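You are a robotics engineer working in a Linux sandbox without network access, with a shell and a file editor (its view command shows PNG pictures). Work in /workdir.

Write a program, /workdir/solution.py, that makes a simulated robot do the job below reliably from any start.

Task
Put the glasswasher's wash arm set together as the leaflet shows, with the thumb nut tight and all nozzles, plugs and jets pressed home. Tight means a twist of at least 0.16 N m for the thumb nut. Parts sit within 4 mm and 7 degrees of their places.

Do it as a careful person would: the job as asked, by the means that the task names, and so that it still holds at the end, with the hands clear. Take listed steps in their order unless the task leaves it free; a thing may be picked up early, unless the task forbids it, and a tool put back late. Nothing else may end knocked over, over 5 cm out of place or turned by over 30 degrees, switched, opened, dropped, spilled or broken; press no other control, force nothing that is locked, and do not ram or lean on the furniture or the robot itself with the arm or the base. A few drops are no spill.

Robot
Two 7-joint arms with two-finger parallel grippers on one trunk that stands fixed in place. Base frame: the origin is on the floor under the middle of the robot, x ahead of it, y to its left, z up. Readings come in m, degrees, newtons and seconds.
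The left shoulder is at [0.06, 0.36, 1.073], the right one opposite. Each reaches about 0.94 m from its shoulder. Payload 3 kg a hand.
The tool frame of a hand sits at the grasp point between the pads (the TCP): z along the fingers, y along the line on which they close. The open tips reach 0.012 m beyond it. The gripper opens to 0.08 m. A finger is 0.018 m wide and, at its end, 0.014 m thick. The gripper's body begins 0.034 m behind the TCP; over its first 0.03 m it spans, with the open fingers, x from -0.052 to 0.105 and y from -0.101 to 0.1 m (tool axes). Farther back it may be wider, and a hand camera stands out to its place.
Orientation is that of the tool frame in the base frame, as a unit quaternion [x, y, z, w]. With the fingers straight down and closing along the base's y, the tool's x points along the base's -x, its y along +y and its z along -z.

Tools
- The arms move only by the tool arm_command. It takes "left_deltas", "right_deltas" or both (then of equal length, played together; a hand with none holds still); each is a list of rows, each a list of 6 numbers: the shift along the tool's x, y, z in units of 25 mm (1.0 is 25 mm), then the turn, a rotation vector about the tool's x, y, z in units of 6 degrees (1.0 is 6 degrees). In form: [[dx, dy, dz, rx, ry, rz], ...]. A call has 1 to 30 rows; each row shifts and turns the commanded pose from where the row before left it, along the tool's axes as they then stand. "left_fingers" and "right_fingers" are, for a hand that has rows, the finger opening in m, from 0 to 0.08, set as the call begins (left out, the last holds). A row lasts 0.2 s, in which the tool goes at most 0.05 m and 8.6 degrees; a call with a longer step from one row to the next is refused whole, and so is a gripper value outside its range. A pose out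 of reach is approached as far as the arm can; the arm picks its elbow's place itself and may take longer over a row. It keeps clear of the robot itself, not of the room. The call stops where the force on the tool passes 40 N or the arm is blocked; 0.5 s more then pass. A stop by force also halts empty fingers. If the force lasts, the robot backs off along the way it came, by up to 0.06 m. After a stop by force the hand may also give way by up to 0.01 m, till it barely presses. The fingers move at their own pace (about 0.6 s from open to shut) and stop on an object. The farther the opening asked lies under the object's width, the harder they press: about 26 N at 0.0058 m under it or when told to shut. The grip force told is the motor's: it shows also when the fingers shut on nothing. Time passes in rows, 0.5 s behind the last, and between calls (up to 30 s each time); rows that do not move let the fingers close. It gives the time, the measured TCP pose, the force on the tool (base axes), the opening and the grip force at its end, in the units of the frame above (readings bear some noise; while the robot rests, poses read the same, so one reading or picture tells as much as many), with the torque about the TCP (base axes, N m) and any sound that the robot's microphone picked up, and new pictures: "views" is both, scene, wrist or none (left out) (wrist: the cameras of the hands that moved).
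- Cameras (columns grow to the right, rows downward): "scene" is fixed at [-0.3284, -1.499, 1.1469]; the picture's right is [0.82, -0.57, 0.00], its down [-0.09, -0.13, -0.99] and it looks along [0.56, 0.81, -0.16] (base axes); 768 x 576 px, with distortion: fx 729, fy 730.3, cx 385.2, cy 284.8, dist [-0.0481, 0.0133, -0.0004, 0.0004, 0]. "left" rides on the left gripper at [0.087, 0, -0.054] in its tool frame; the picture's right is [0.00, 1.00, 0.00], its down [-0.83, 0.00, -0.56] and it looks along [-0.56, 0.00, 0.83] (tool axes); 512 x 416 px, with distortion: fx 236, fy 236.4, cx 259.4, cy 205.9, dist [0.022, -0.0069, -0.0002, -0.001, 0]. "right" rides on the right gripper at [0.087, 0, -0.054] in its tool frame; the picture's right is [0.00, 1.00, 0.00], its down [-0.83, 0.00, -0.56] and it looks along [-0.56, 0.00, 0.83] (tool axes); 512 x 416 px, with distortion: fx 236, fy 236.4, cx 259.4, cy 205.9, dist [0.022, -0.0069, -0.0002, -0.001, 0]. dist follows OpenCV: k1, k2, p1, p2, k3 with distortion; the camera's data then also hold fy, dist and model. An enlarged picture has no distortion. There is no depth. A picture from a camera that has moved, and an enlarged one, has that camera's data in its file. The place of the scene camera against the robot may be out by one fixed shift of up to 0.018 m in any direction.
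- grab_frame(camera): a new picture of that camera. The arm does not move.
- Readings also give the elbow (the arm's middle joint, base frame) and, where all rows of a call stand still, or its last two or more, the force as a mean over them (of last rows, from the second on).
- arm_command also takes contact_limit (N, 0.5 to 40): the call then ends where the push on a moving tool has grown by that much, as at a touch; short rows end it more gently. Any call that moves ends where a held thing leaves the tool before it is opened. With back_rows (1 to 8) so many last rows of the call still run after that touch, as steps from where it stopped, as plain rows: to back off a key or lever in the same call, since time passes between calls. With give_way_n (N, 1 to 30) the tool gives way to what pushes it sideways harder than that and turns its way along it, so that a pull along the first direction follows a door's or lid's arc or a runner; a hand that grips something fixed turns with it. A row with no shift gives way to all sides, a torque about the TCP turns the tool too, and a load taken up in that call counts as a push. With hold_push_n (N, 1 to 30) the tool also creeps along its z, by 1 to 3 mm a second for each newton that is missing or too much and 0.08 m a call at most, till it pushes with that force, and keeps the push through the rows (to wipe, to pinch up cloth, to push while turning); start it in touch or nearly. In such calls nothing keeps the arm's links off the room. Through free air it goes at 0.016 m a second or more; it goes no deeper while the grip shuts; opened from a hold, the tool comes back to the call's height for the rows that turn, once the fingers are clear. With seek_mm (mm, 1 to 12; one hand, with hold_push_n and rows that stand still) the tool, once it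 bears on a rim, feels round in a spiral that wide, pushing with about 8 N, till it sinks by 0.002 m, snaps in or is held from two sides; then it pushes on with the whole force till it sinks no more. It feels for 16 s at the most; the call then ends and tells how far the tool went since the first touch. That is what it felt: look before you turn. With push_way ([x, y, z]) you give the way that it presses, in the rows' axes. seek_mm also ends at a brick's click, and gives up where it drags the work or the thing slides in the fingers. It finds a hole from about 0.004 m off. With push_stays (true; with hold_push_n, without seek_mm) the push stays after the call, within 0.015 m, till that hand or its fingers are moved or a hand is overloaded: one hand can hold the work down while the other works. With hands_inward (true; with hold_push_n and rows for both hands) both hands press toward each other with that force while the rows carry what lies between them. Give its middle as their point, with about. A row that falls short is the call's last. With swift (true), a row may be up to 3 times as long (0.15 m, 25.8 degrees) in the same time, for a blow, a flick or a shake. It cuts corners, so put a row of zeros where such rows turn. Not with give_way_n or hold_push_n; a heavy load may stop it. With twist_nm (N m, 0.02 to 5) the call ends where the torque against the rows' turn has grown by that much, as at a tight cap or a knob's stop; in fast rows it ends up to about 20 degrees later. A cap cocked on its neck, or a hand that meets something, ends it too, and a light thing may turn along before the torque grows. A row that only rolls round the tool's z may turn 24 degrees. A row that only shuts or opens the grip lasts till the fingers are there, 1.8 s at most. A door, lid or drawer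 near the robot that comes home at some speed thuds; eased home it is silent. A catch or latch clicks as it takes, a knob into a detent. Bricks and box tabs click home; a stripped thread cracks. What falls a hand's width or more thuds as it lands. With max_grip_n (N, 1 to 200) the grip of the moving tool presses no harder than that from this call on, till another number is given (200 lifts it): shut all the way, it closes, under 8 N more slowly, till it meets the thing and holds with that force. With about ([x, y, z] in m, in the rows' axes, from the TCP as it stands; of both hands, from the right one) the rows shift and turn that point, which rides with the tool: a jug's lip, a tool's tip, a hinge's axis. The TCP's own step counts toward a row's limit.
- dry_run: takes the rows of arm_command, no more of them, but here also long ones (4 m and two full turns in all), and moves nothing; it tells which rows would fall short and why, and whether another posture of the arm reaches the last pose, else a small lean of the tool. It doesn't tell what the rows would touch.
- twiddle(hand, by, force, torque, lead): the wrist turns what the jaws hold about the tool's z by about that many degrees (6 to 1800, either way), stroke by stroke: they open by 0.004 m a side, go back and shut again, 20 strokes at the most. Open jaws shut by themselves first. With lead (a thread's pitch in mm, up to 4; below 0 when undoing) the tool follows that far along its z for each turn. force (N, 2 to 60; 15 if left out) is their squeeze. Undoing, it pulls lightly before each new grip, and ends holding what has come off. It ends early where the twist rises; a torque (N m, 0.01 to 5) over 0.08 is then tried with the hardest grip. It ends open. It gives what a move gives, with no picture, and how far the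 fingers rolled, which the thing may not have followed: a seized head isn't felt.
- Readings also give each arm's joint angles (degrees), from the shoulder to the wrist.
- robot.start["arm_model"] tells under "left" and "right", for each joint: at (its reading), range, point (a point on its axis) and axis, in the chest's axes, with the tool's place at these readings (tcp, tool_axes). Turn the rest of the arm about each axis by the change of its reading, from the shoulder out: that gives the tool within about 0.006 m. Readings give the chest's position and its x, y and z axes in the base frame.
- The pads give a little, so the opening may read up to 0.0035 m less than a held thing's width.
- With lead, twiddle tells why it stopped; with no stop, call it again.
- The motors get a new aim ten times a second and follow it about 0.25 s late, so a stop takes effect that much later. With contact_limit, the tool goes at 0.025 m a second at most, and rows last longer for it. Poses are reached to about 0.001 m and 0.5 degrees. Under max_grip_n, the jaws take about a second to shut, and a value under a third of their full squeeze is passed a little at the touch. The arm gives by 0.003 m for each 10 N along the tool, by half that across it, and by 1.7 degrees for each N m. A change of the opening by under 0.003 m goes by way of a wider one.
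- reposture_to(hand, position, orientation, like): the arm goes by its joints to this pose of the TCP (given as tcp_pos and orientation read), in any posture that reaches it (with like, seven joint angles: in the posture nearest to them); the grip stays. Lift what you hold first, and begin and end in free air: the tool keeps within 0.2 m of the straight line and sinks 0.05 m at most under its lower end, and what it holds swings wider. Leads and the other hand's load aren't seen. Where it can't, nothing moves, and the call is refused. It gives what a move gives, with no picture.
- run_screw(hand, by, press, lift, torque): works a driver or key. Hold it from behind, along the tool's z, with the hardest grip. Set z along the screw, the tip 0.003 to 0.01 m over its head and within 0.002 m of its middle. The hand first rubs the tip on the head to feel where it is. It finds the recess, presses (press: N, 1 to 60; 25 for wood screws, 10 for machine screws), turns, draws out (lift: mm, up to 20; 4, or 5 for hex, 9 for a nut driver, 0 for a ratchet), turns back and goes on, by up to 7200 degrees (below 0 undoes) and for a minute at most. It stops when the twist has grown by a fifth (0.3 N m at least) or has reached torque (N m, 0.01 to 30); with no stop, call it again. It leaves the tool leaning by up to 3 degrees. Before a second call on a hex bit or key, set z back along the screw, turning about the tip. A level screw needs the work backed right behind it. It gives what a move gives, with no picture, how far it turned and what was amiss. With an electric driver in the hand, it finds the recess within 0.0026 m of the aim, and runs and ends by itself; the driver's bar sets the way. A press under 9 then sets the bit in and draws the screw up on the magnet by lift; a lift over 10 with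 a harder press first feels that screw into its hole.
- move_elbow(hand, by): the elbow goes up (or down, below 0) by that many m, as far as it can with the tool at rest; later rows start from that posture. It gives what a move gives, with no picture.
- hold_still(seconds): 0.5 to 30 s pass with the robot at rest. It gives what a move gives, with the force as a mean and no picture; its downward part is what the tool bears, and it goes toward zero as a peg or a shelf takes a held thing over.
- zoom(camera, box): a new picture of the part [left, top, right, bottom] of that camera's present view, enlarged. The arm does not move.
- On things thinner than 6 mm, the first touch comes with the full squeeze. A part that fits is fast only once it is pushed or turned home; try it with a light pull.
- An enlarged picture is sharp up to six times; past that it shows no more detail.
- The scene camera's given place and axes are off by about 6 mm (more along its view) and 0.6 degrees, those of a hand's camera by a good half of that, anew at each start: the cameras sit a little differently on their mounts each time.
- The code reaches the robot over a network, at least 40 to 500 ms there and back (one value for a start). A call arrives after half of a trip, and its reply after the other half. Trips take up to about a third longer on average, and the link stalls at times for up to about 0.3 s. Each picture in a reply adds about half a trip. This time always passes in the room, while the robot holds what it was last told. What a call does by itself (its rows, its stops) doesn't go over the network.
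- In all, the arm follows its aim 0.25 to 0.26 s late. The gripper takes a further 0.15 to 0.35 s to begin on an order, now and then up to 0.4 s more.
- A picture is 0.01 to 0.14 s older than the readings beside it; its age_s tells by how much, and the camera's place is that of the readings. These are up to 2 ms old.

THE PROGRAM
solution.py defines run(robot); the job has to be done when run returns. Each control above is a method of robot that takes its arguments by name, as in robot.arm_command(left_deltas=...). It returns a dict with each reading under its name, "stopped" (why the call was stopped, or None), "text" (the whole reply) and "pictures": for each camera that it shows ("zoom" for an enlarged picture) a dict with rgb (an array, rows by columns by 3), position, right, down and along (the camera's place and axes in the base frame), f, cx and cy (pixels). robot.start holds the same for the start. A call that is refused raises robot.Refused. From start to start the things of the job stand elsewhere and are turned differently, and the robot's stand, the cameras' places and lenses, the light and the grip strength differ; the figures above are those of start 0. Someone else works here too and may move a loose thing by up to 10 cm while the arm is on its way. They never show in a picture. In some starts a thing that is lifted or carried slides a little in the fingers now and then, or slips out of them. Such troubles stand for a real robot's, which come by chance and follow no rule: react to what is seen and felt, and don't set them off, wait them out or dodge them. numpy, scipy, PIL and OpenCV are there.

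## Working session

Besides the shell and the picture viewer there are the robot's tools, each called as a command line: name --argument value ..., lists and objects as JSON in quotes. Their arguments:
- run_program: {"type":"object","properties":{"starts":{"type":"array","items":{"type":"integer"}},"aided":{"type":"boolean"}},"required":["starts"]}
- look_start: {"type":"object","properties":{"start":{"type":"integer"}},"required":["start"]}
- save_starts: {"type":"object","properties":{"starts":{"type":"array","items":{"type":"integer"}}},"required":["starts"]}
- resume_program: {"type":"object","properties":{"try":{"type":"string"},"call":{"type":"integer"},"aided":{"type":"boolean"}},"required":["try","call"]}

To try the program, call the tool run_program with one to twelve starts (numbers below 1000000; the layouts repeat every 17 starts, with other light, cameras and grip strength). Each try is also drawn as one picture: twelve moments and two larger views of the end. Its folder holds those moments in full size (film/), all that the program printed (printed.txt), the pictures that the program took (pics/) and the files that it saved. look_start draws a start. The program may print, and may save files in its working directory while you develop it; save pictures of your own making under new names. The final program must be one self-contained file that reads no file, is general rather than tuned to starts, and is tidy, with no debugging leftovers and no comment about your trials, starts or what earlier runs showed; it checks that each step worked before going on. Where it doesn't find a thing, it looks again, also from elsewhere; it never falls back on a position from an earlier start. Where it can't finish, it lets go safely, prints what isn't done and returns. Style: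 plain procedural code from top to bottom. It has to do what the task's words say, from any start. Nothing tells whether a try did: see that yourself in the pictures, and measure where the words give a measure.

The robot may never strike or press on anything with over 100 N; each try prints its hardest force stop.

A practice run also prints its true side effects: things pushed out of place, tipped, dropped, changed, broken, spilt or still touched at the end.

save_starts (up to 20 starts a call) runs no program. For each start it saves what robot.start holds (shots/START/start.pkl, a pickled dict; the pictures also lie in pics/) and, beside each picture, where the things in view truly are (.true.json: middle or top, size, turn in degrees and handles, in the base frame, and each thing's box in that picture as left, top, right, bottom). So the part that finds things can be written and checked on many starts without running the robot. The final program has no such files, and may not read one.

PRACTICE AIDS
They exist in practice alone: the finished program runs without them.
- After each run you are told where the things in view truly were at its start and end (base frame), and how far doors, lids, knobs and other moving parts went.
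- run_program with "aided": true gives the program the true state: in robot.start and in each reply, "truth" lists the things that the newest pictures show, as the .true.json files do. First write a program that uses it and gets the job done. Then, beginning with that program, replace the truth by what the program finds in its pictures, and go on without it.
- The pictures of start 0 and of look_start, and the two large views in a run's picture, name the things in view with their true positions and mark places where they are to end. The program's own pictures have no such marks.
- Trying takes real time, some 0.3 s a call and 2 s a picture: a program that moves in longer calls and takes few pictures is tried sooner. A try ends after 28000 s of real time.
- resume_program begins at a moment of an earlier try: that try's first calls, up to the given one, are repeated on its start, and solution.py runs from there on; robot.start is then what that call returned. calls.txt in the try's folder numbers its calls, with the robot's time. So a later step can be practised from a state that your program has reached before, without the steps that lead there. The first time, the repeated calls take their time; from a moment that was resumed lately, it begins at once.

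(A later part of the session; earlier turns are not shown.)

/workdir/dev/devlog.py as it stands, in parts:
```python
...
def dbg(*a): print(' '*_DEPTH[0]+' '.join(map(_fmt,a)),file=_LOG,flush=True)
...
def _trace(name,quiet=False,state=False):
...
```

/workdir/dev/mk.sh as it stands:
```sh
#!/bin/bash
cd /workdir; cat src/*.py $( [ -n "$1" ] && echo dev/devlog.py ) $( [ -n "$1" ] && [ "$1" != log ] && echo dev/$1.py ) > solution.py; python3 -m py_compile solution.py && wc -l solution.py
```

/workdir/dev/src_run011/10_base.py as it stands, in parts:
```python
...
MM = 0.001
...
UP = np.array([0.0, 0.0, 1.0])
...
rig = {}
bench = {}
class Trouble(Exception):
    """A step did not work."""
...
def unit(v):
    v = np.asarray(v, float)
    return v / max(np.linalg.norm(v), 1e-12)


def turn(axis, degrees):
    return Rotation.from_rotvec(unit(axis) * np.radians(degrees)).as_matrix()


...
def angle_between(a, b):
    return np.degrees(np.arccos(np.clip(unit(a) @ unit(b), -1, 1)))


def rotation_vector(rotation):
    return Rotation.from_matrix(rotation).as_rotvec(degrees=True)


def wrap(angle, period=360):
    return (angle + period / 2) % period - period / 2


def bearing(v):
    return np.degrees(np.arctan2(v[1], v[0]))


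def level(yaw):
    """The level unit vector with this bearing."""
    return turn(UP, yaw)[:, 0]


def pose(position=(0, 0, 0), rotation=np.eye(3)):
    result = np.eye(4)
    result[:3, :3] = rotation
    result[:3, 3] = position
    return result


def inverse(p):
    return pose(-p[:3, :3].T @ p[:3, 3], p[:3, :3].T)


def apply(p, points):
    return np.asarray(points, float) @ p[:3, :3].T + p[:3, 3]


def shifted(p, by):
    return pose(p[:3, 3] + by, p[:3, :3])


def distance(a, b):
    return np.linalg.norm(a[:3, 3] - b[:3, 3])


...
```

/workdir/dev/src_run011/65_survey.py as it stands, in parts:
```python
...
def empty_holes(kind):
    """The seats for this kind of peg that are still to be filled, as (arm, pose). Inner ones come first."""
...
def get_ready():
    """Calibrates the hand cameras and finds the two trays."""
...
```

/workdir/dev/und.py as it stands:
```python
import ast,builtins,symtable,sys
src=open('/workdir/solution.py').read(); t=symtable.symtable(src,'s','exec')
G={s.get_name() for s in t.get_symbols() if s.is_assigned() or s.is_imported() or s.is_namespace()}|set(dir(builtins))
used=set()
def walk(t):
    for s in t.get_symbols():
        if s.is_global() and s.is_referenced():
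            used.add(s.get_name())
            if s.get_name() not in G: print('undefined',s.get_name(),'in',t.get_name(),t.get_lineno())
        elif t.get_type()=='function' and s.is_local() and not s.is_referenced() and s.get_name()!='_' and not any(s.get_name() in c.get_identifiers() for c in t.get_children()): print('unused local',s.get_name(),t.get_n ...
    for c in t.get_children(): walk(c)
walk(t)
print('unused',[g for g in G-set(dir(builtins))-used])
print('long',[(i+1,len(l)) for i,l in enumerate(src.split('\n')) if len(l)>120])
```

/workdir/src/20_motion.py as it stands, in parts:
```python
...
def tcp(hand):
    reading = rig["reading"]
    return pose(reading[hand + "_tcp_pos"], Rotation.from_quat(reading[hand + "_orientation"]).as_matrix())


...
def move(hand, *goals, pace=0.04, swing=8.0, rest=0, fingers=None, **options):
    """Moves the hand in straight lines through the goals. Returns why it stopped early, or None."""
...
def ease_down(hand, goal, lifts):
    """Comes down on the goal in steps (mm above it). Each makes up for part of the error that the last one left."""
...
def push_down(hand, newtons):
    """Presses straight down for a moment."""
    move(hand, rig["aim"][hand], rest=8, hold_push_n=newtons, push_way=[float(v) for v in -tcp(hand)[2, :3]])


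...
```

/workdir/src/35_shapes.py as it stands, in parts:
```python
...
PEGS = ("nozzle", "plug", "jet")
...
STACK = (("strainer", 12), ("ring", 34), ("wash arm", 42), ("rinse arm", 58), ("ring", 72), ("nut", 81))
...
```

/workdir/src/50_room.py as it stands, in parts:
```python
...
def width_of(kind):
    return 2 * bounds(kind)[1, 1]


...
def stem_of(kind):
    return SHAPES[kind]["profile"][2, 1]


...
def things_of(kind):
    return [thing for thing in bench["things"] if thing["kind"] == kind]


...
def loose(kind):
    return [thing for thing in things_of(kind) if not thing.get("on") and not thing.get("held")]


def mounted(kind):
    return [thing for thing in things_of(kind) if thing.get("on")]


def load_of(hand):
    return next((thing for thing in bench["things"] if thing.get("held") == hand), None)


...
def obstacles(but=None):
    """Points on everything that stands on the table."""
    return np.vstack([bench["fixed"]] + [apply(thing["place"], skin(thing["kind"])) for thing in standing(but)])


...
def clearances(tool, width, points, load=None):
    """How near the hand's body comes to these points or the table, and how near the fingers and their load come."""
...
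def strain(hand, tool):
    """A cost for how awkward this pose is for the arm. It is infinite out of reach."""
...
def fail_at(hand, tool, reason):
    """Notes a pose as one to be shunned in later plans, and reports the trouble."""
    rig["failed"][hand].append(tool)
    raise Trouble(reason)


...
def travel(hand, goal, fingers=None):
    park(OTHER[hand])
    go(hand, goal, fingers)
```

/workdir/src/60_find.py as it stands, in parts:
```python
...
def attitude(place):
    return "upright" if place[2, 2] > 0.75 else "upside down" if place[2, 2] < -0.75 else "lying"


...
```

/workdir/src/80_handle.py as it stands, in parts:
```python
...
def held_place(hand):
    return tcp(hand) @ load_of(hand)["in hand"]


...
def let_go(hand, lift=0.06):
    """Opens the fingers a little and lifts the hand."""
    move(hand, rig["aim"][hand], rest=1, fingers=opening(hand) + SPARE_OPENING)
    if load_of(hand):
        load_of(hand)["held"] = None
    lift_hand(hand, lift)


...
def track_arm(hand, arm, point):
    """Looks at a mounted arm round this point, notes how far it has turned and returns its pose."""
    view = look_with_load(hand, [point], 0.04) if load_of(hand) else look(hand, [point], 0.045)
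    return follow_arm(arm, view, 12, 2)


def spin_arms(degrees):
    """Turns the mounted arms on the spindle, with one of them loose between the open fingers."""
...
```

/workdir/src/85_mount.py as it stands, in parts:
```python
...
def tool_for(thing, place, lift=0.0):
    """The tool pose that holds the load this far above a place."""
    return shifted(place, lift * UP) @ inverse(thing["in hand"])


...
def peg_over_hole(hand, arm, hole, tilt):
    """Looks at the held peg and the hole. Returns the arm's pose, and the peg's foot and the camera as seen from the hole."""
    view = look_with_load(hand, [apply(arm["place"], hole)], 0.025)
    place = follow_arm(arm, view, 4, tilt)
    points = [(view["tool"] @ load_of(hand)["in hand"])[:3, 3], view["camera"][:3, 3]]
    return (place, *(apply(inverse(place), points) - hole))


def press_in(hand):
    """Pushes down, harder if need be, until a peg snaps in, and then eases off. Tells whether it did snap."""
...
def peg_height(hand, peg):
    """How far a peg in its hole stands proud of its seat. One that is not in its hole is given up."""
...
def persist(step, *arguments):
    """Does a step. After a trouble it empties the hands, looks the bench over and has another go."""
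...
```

```bash
cd /workdir; cat dev/pegs3.py; cat src/65_survey.py; cd dev; timeout 500 python3 p2.py 0 3 13 2>&1 | cut -c1-170 | tail -70
```

```text
import re,sys,numpy as np
run=sys.argv[1]; rows=[]
num=lambda s:np.array([float(x) for x in s.split(',')])
for s in sys.argv[2:]:
    k=0; P=None
    for l in open(f'/workdir/runs/{run}_start{s}/log.txt'):
        t=l.strip()
        if t.startswith('> take'): kind=re.search(r'<(\w+)',t)[1]; zz=float(re.search(r'z\[[^,]*, [^,]*, ([^]]*)\]',t)[1])
        if t.startswith('> insert'): k=0
        m=re.match(r'#(\d+).*\| . p\[([^]]*)\]',t)
        if m:
            P=num(m[2])
            if 'contact_limit=3' in t and k%2==1: land=P
        if t.startswith('> peg_over_hole'): hx=num(re.findall(r'\[([^]]*)\]',t)[1])[0]
        if t.startswith('< peg_over_hole'):
            k+=1; f=num(re.findall(r'\[([^]]*)\]',t)[2])*1000; yaw=np.radians(float(re.search(r'\]y([-\d.]+)',t)[1]))
            if k%2: f0,P0,y0=f,P,yaw
            else:
                d=land-P0; e=f0[:2]+[d[0]*np.cos(y0)+d[1]*np.sin(y0),-d[0]*np.sin(y0)+d[1]*np.cos(y0)]
                sg=np.sign(hx); ok=f[2]<-2 and np.hypot(*f[:2])<2
                rows.append((ok,kind,zz,abs(hx)*1000,e*sg,f*[sg,sg,1],np.degrees(yaw-y0),s))
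for r in sorted(rows,key=lambda r:r[4][0]):
    if r[2]<-.95: print('OK ' if r[0] else '-- ',r[7],r[1][:3],int(r[3]),'land out,tan',np.round(r[4],1),'after',np.round(r[5],1),'spin mm %.1f'%(np.radians(r[6])*r[3]))
# ---------------------------------------------------------------- looking round the bench

def tray_in(view):
    """The pose of the green tray on this hand's side, going by its outline and its known size, or None."""
    green = cv2.morphologyEx(np.uint8(coloured(view, "tray")), cv2.MORPH_OPEN, np.ones((3, 3)))
    span = int(view["f"] / 22)
    count, labels, stats, middles = cv2.connectedComponentsWithStats(
        cv2.morphologyEx(green, cv2.MORPH_CLOSE, np.ones((span, span))))
    eye, guess = view["camera"][:3, 3], shoulder(view["hand"])[2] - 0.32
    ours = [label for label in range(1, count) if stats[label, 4] > (0.2 * view["f"]) ** 2
            and at_height(view, middles[label], guess)[1] * SIDE[view["hand"]] > 0.05]
    if not ours:
        return None
    points = at_height(view, np.argwhere(labels == max(ours, key=lambda label: stats[label, 4]))[:, ::-1], guess)
    middle, size, angle = cv2.minAreaRect(np.float32(points[:, :2] / MM))
    scale = 2 * TRAY_HALF.sum() / (sum(size) * MM)
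    return pose(eye + (np.array([*middle, guess / MM]) * MM - eye) * scale - TRAY_RIM * UP, turn(UP, wrap(angle, 90)))


def look_down_on(hand, point):
    """Takes the hand's camera high above this point of the table."""
    rotation = hand_rotation(0, -10)
    eye = point + [-0.09, 0, 0.48]
    go(hand, pose(eye - rotation @ rig["mount"][hand][:3, 3], rotation))


def views_from_above(shift):
    """Each hand looks down on its tray, and then on the middle of the bench."""
    views = []
    for hand in sorted(HANDS, key=lambda hand: SIDE[hand] * tcp(hand)[1, 3]):
        look_down_on(hand, bench["trays"][hand][:3, 3] + shift)
    for hand in HANDS:
        views.append(look_over(hand))
        look_down_on(hand, bench["station"][:3, 3] + shift + [-0.02, 0.05 * SIDE[hand], 0])
        views.append(look_over(hand))
        look_down_on(hand, bench["trays"][hand][:3, 3] + shift)
    return views


def others_near(thing):
    """The shapes and places of the things that may hide part of this one."""
    near = [other for other in standing(but=thing) if distance(other["place"], thing["place"]) < 0.16]
    return [(SHAPES[other["kind"]], other["place"]) for other in near]


def note_spin(arm, place):
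    """Notes the turn of the two arms, which the saddle keeps together."""
    wash = mounted("wash arm")[0]
    put_at(wash, wash["place"] @ pose(rotation=turn(UP, wrap(bearing(place[:3, 0]) - bearing(arm["place"][:3, 0])))))


def follow_arm(arm, view, spin, tilt):
    """Finds a mounted arm, which may have turned and tilted by so many degrees. Notes the turn and returns its pose."""
    place, support = fit(SHAPES[arm["kind"]], arm["place"], [view], (1.5, 1, 0.5), (tilt / 2, tilt, spin),
                         arm["place"][:3, :3], others_near(arm))
    if support < 0.42:
        raise Trouble(f"the {arm['kind']} is not where it was")
    note_spin(arm, place)
    return place


def empty_holes(kind):
    """The seats for this kind of peg that are still to be filled, as (arm, pose). Inner ones come first."""
    holes = []
    for arm, x, side in itertools.product(mounted(HOLES[kind][0]), HOLES[kind][1], (-1, 1)):
        seat = arm["place"] @ pose([side * x * MM, 0, section_of(arm["kind"])[1] - stem_of(kind)])
        if all(distance(seat, peg["place"]) > 0.01 for peg in mounted(kind)):
            holes.append((arm, seat))
    return holes


def shows(view, thing):
    """Whether a loose thing's middle lies in a view, and not behind the hub or what is on it."""
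    screens = [other for other in standing() if other.get("on") or other["kind"] == "hub"]
    return sample(np.float32(~hidden(view, screens)), project(view, middle_of(thing))[None, None]).item() > 0.5


def still_there(thing, views):
    """Whether a loose thing may be taken to be where it was. Pegs in plain sight are rather looked for anew."""
    kind = thing["kind"]
    views = [view for view in nearest(views, middle_of(thing), 3) if shows(view, thing)]
    for view in views if kind not in PEGS else ():
        place, support = fit(SHAPES[kind], thing["place"], [view], (3, 3, 1), 1, blockers=others_near(thing))
        if support * colour_match(kind, place, view) > 0.6:
            return True
    return not views


def recheck_hub(hub, views):
    """Notes where the hub is now, how its arms are turned and which pegs have come to stand in their holes."""
    sure, place = max(find_large("hub", views, []), key=first)
    if sure > 0.4 and distance(place, hub["place"]) > 5 * MM:
        put_at(hub, place)
    hub["measured"] = False
    near = nearest(views, hub["place"][:3, 3])
    for wash in mounted("wash arm"):
        starts = [wash["place"] @ pose(rotation=turn(UP, spin)) for spin in (0, 45, -45, 90)]
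        fits = [fit(SHAPES["wash arm"], start, near, (2, 2, 1), (0, 0, 24), blockers=others_near(wash)) for start in starts]
        note_spin(wash, max(fits, key=second)[0])
    for kind in PEGS:
        for arm, seat in empty_holes(kind):
            if any(colour_match(kind, seat, view) == 1 for view in near):
                bench["things"].append({"kind": kind, "place": seat, "on": arm})


def recognise(views):
    """Brings up to date what is known of the hub and of all loose parts."""
    for hub in things_of("hub"):
        recheck_hub(hub, views)
    for thing in standing():
        if thing["kind"] != "hub" and not thing.get("on") and not still_there(thing, views):
            forget(thing)
    for kind, count in COUNTS.items():
        for find in (find_small,) if kind in PEGS else (find_large, find_small) if kind == "nut" else (find_large,):
            missing = count - len(things_of(kind))
            found = sorted(find(kind, views, standing()), key=first, reverse=True) if missing > 0 else []
            bench["things"] += [{"kind": kind, "place": place} for sure, place in found[:missing]
                                if sure > (0.6 if kind in ARMS else 0.5)]


def missing_parts():
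    return [kind for kind, count in COUNTS.items() if len(things_of(kind)) < count]


def survey():
    """Looks the bench over, from up to three sets of places until every part is accounted for."""
    for _ in range(3):
        bench["surveys"] += 1
        views = views_from_above(0.05 * level(137 * bench["surveys"]) * (bench["surveys"] > 1))
        if not bench["things"]:
            trays = {view["hand"]: (view, tray_in(view)) for view in views[::2]}
            furnish({hand: bench["trays"][hand] if tray is None else fit(TRAY, tray, [view], (6, 6, 8), (0, 0, 1))[0]
                     for hand, (view, tray) in trays.items()})
        recognise(views)
        if not missing_parts():
            return


def free_spots(near):
    """Spots on the table and the trays, as (cost, point). Roomy ones near this point and far from the edge come first."""
    xs, ys = np.meshgrid(np.arange(-0.15, 0.3, 0.025), np.arange(-0.55, 0.56, 0.025))
    spots = apply(bench["station"], np.column_stack([xs.ravel(), ys.ravel(), np.zeros(xs.size)]))
    spots[:, 2] = floor_at(spots)
    rooms = KDTree(obstacles()[:, :2]).query(spots[:, :2])[0]
    costs = 4 * np.clip(1 - rooms / 0.07, 0, 1) ** 2 + 2 * np.linalg.norm(spots - near, axis=1)
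    costs += 1.5 * (~on_table(spots, 0.13) & (spots[:, 2] == bench["table"]))
    for hub in things_of("hub"):
        costs += 30 * np.clip(0.21 - np.linalg.norm(spots - hub["place"][:3, 3], axis=1), 0, 1)
    return sorted(zip(costs[rooms > 0.03], spots[rooms > 0.03]), key=first)


def feel_height(hand, tool, leeway):
    """Lowers the fingertips until they touch, and lifts them again. Returns how far above this pose that was."""
    move(hand, shifted(tool, -leeway * UP), pace=1 * MM, contact_limit=3)
    if force(hand)[2] < 1.5:
        move(hand, shifted(tool, -leeway * UP), pace=1 * MM, contact_limit=3)
    height = (tcp(hand) - tool)[2, 3]
    lift_hand(hand, 0.05)
    if height < 1.5 * MM - leeway:
        raise Trouble("the fingertips felt nothing where they should have")
    return height


def feel_table():
    """Takes the table's height from a light touch of the fingertips."""
    hand, points = "left", obstacles()
    spots = free_spots(bench["trays"][hand][:3, 3] * [0.8, 1, 1])[:12]
    tools = [pose(spot + 12 * MM * UP, hand_rotation(yaw)) for _, spot in spots for yaw in (0, -45)]
    tool = min(tools, key=lambda tool: effort(hand, tool, 0.01, points))
    travel(hand, shifted(tool, 14 * MM * UP), 0.01)
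    error = feel_height(hand, tool, 10 * MM) * UP
    furnish({side: shifted(tray, error) for side, tray in bench["trays"].items()})
    for thing in bench["things"]:
        thing["place"] = shifted(thing["place"], error)


def measure_hub():
    """Finds the hub's axis closely, from two opposite sides, so that the camera's errors cancel."""
    if not things_of("hub"):
        raise Trouble("the hub is not to be seen")
    hub = things_of("hub")[0]
    middle = hub["place"][:3, 3]
    hand = min(HANDS, key=lambda hand: np.linalg.norm(shoulder(hand) - middle) + bool(load_of(hand)))
    views = []
    for side in (-1, 1):
        yaw = bearing(middle - shoulder(hand)) - 20 * SIDE[hand] + 85 * side
        travel(hand, pose(middle + 0.17 * UP, hand_rotation(yaw)))
        views.append(look(hand, apply(hub["place"], [*circle(0.075, 0.012), SPINDLE_TOP * UP]), 6 * MM))
    start = pose([*middle[:2], bench["table"]])
    place, support = fit(SHAPES["hub"], start, views, (6, 6, 0), 0, blockers=others_near(hub))
    if support < 0.38:
        raise Trouble("the hub is not where it was")
    put_at(hub, place)
    hub["measured"] = True


def get_ready():
    """Calibrates the hand cameras and finds the two trays."""
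    trays = {}
    for hand in HANDS:
        for ahead, across in ((0.36, 0.27), (0.42, 0.36), (0.3, 0.2)):
            outlook = pose([ahead, across * SIDE[hand], shoulder(hand)[2] + 0.09], hand_rotation())
            move(hand, shifted(tcp(hand), max(outlook[2, 3] - tcp(hand)[2, 3], 0) * UP), outlook, rest=2, fingers=0.08)
            trays[hand] = tray_in(look_wide(hand)) if calibrate(hand) else None
            if trays[hand] is not None:
                break
        else:
            raise Trouble(f"the {hand} camera does not see its fingers and its tray")
    furnish(trays)
== start 0 [ 0.662 -0.055  0.74 ]
strainer  | upr D 5.6 left spin0 tw-127 lean47 0.9s -> 0.1 spin0 tw-55 lean47 0.0s route 0.7s
   total 19s
== start 3 [0.594 0.062 0.74 ]
rinse arm | lyi I 2.0 left spin-25 tw61 lean15 3.9s -> down tw40 lean0 [0.6  0.4  0.74] 0.4s | upr D 0.2 left spin0 tw41 lean0 0.1s -> 0.2 spin0 tw-84 lean0 0.0s route 0.
jet       | lyi I 3.0 right spin0 tw-34 lean10 2.3s -> down tw7 lean5 [ 0.83 -0.24  0.75] 0.5s | lyi D 2.9 right spin0 tw32 lean27 0.5s -> 1.8 spin0 tw87 lean63 0.2s rout
jet       | lyi I 5.9 right spin0 tw51 lean10 9.0s -> down tw50 lean0 [ 0.81 -0.44  0.75] 2.1s | lyi D 5.7 right spin0 tw49 lean45 0.9s -> 5.0 spin0 tw35 lean45 0.1s rout
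   total 39s
== start 13 [0.607 0.1   0.74 ]
rinse arm | topple inf None | lyi I 0.0 left spin0 tw-31 lean0 0.1s -> down tw-48 lean1 [0.8  0.4  0.75] 1.6s | topple 0.1 left | upr D 0.1 left spin0 tw-46 lean0 0.0s ->
nozzle    | lyi D 7.3 right spin0 tw-31 lean27 0.4s -> 1.7 spin0 tw41 lean63 0.1s route 1.2s
   total 19s
```

```bash
cd /workdir; cat > dev/e13.py <<'EOF'

# ---- experiment: peg entry strategies
_CAP=820
import random as _rnd
_R=_rnd.Random(int(abs(hash(str(_tm.time())))%99999))
_BAG=[]
def _pick():
    if not _BAG:
        _BAG.extend(['P','W','O','V','T','S']); _R.shuffle(_BAG)
    return _BAG.pop()
_open_seats=open_seats
def open_seats(kind, any_hole):
    if kind in PEGS:
        holes=[(distance(seat, arm["place"]), arm, seat) for arm, seat in empty_holes(kind)]
        return [(0, arm, seat) for radius, arm, seat in holes if any_hole or radius > holes[-1][0]-0.01]
    return _open_seats(kind, any_hole)
def next_part(kind):
    if not loose(kind):
        if mounted("wash arm"): spin_arms(35)
        raise Trouble(f"no loose {kind} is to be seen")
    hub = things_of("hub")[0]["place"]
    sg=-1 if kind in PEGS else 1
    return min(loose(kind), key=lambda thing: distance(thing["place"], hub) + sg*(attitude(thing["place"]) != "upright"))
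def _enter(hand, peg, aim, way, radial, free):
    stem=stem_of(peg['kind']); tang=np.cross(UP,radial); stop=None
    at=lambda z,off=np.zeros(3),rot=np.eye(3): tool_for(peg, pose(aim[:3,3]+off, rot@aim[:3,:3]), stem+z)
    depth=free+3*MM
    if way=='W':
        zs=np.arange(0.5*MM,-depth,-0.4*MM)[:29]
        stop=move(hand,*[at(z,radial*1.5*MM*np.sin(2*np.pi*k/8)) for k,z in enumerate(zs)],at(zs[-1]),pace=4*MM,contact_limit=3)
    if way=='O':
        zs=np.arange(0.5*MM,-depth,-0.4*MM)[:29]
        stop=move(hand,*[at(z,level(45*k)*min(0.25*k,1.5)*MM) for k,z in enumerate(zs)],at(zs[-1]),pace=4*MM,contact_limit=3)
    if way=='V':
        zs=np.arange(0.5*MM,-depth,-0.5*MM)[:29]
        stop=move(hand,*[at(z,rot=turn(UP,6*np.sin(2*np.pi*k/8))) for k,z in enumerate(zs)],at(zs[-1]),pace=6*MM,contact_limit=3)
    if way=='S':
        stop=move(hand,at(-depth),pace=0.4*MM,contact_limit=3)
    if way=='T':
        best=None
        for sg in (1,-1):
            lean=lambda a:turn(tang,a*sg)
            c=min(clearances(at(-4*MM,rot=lean(9)),width_of(peg['kind']),obstacles())[:1]) if np.isfinite(strain(hand,at(0,rot=lean(9)))) else -1
            if best is None or c>best[0]: best=(c,sg)
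        c,sg=best
        if c<3*MM: return 'P',None
        lean=lambda a:turn(tang,a*sg); d=radial*sg
        move(hand,at(3*MM,-2*MM*d,lean(9)),swing=3,rest=1)
        stop=move(hand,at(-3*MM,-2*MM*d,lean(9)),at(-4*MM,0.5*MM*d,lean(9)),at(-6*MM,0*d,lean(0)),pace=0.6*MM,swing=1.5,contact_limit=3)
    return way,stop
def insert(hand, arm, seat):
    peg = load_of(hand)
    kind, stem = peg["kind"], stem_of(peg["kind"])
    on_arm = inverse(arm["place"]) @ seat
    hole = on_arm[:3, 3] + stem * UP
    travel(hand, tool_for(peg, seat, stem + 0.035))
    place = track_arm(hand, arm, apply(arm["place"], hole))
    snaps = rig["snaps"]
    lean=angle_between(peg["in hand"][:3, 2], -UP)
    count=12 if lean>20 else 7
    for trial in range(count+5):
        final=trial>=count
        way='K' if final else _pick()
        ease_down(hand, tool_for(peg, place @ on_arm, stem), (16, 8, 4) if trial==0 else (8,4))
        place=peg_over_hole(hand, arm, hole, 1.5)[0]
        aim = place @ on_arm
        radial=unit((aim[:3,3]-place[:3,3])*[1,1,0]); free=abs(hole[0])*0.058
        ease_down(hand, tool_for(peg, aim, stem), (2.5,))
        stop=None
        if way=='K':
            move(hand, tool_for(peg, aim, stem-free+1*MM), pace=1.5 * MM, contact_limit=3)
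            move(hand, rig["aim"][hand], rest=4, hold_push_n=12, seek_mm=3, push_way=[float(v) for v in -tcp(hand)[2, :3]])
            push_down(hand, 3)
        else:
            way,stop=_enter(hand,peg,aim,way,radial,free)
            if not stop: move(hand, tool_for(peg, aim, -8 * MM), pace=1.5 * MM, contact_limit=3)
            push_down(hand, 3)
        after, foot, eye = peg_over_hole(hand, arm, hole, 4)
        miss = np.linalg.norm(foot[:2]); sg=np.sign(hole[0])
        entered = foot[2] < -1.5 * MM and miss < 3 * MM
        spun=np.radians(wrap(bearing(after[:3,0])-bearing(place[:3,0])))*abs(hole[0])
        dbg('TRIAL',way,kind,round(abs(hole[0])*1000),f'lean {lean:.0f} view {abs(wrap(bearing(eye),180)):.0f} ok {int(entered or rig["snaps"]>snaps)} snap {int(rig["snaps"]>snaps)} stop {int(bool(stop))} foot',np.round(foot*[sg,sg,1]*1000,1),f'spun {spun*1000:.1f} low {(held_place(hand)[2,3]-aim[2,3]-stem)*1000:.1f} tilt',np.round(rotation_vector(place[:3,:3].T@after[:3,:3])[:2]*sg,1))
        if rig["snaps"] > snaps or (final and entered and press_in(hand)):
            break
        if move(hand, shifted(rig["aim"][hand], 0.012*UP), pace=3*MM, contact_limit=8) : dbg('STUCK')
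        move(hand, tool_for(peg, aim, stem + 0.014), pace=5 * MM, rest=1)
        place = track_arm(hand, arm, apply(arm["place"], hole))
    else:
        fail_at(hand, tool_for(peg, seat), f"the {kind} did not go into its hole")
    let_go(hand, 0.05)
    peg.update(on=arm, place=arm["place"] @ on_arm)
    peg["home"] = peg_height(hand, peg) < 2 * MM and rig["snaps"] > snaps
_trace('insert',state=True)
def assemble():
    get_ready()
    persist(survey)
    persist(feel_table)
    odd=[t['kind'] for t in bench['things'] if t['kind'] in PEGS and attitude(t['place'])!='upright']
    rest=['plug','jet','nozzle','plug','jet','nozzle']
    for k in odd:
        if k in rest: rest.remove(k)
    order = [kind for kind, _ in STACK] + odd + rest
    for index, kind in enumerate(order):
        persist(add_part, kind, order[:index + 1].count(kind))
EOF
dev/mk.sh e13; python3 dev/und.py | grep -v "unused local" | cut -c1-200; free -m
```

```text
2384 solution.py
unused []
long [(360, 124), (371, 123), (374, 132), (554, 125), (778, 123), (952, 126), (1196, 124), (1238, 122), (1432, 122), (1529, 121), (1796, 124), (1989, 126), (2197, 152), (2216, 130), (2218, 152), (2221
               total        used        free      shared  buff/cache   available
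Mem:            3987         367        3608          13         238        3619
Swap:              0           0           0
```

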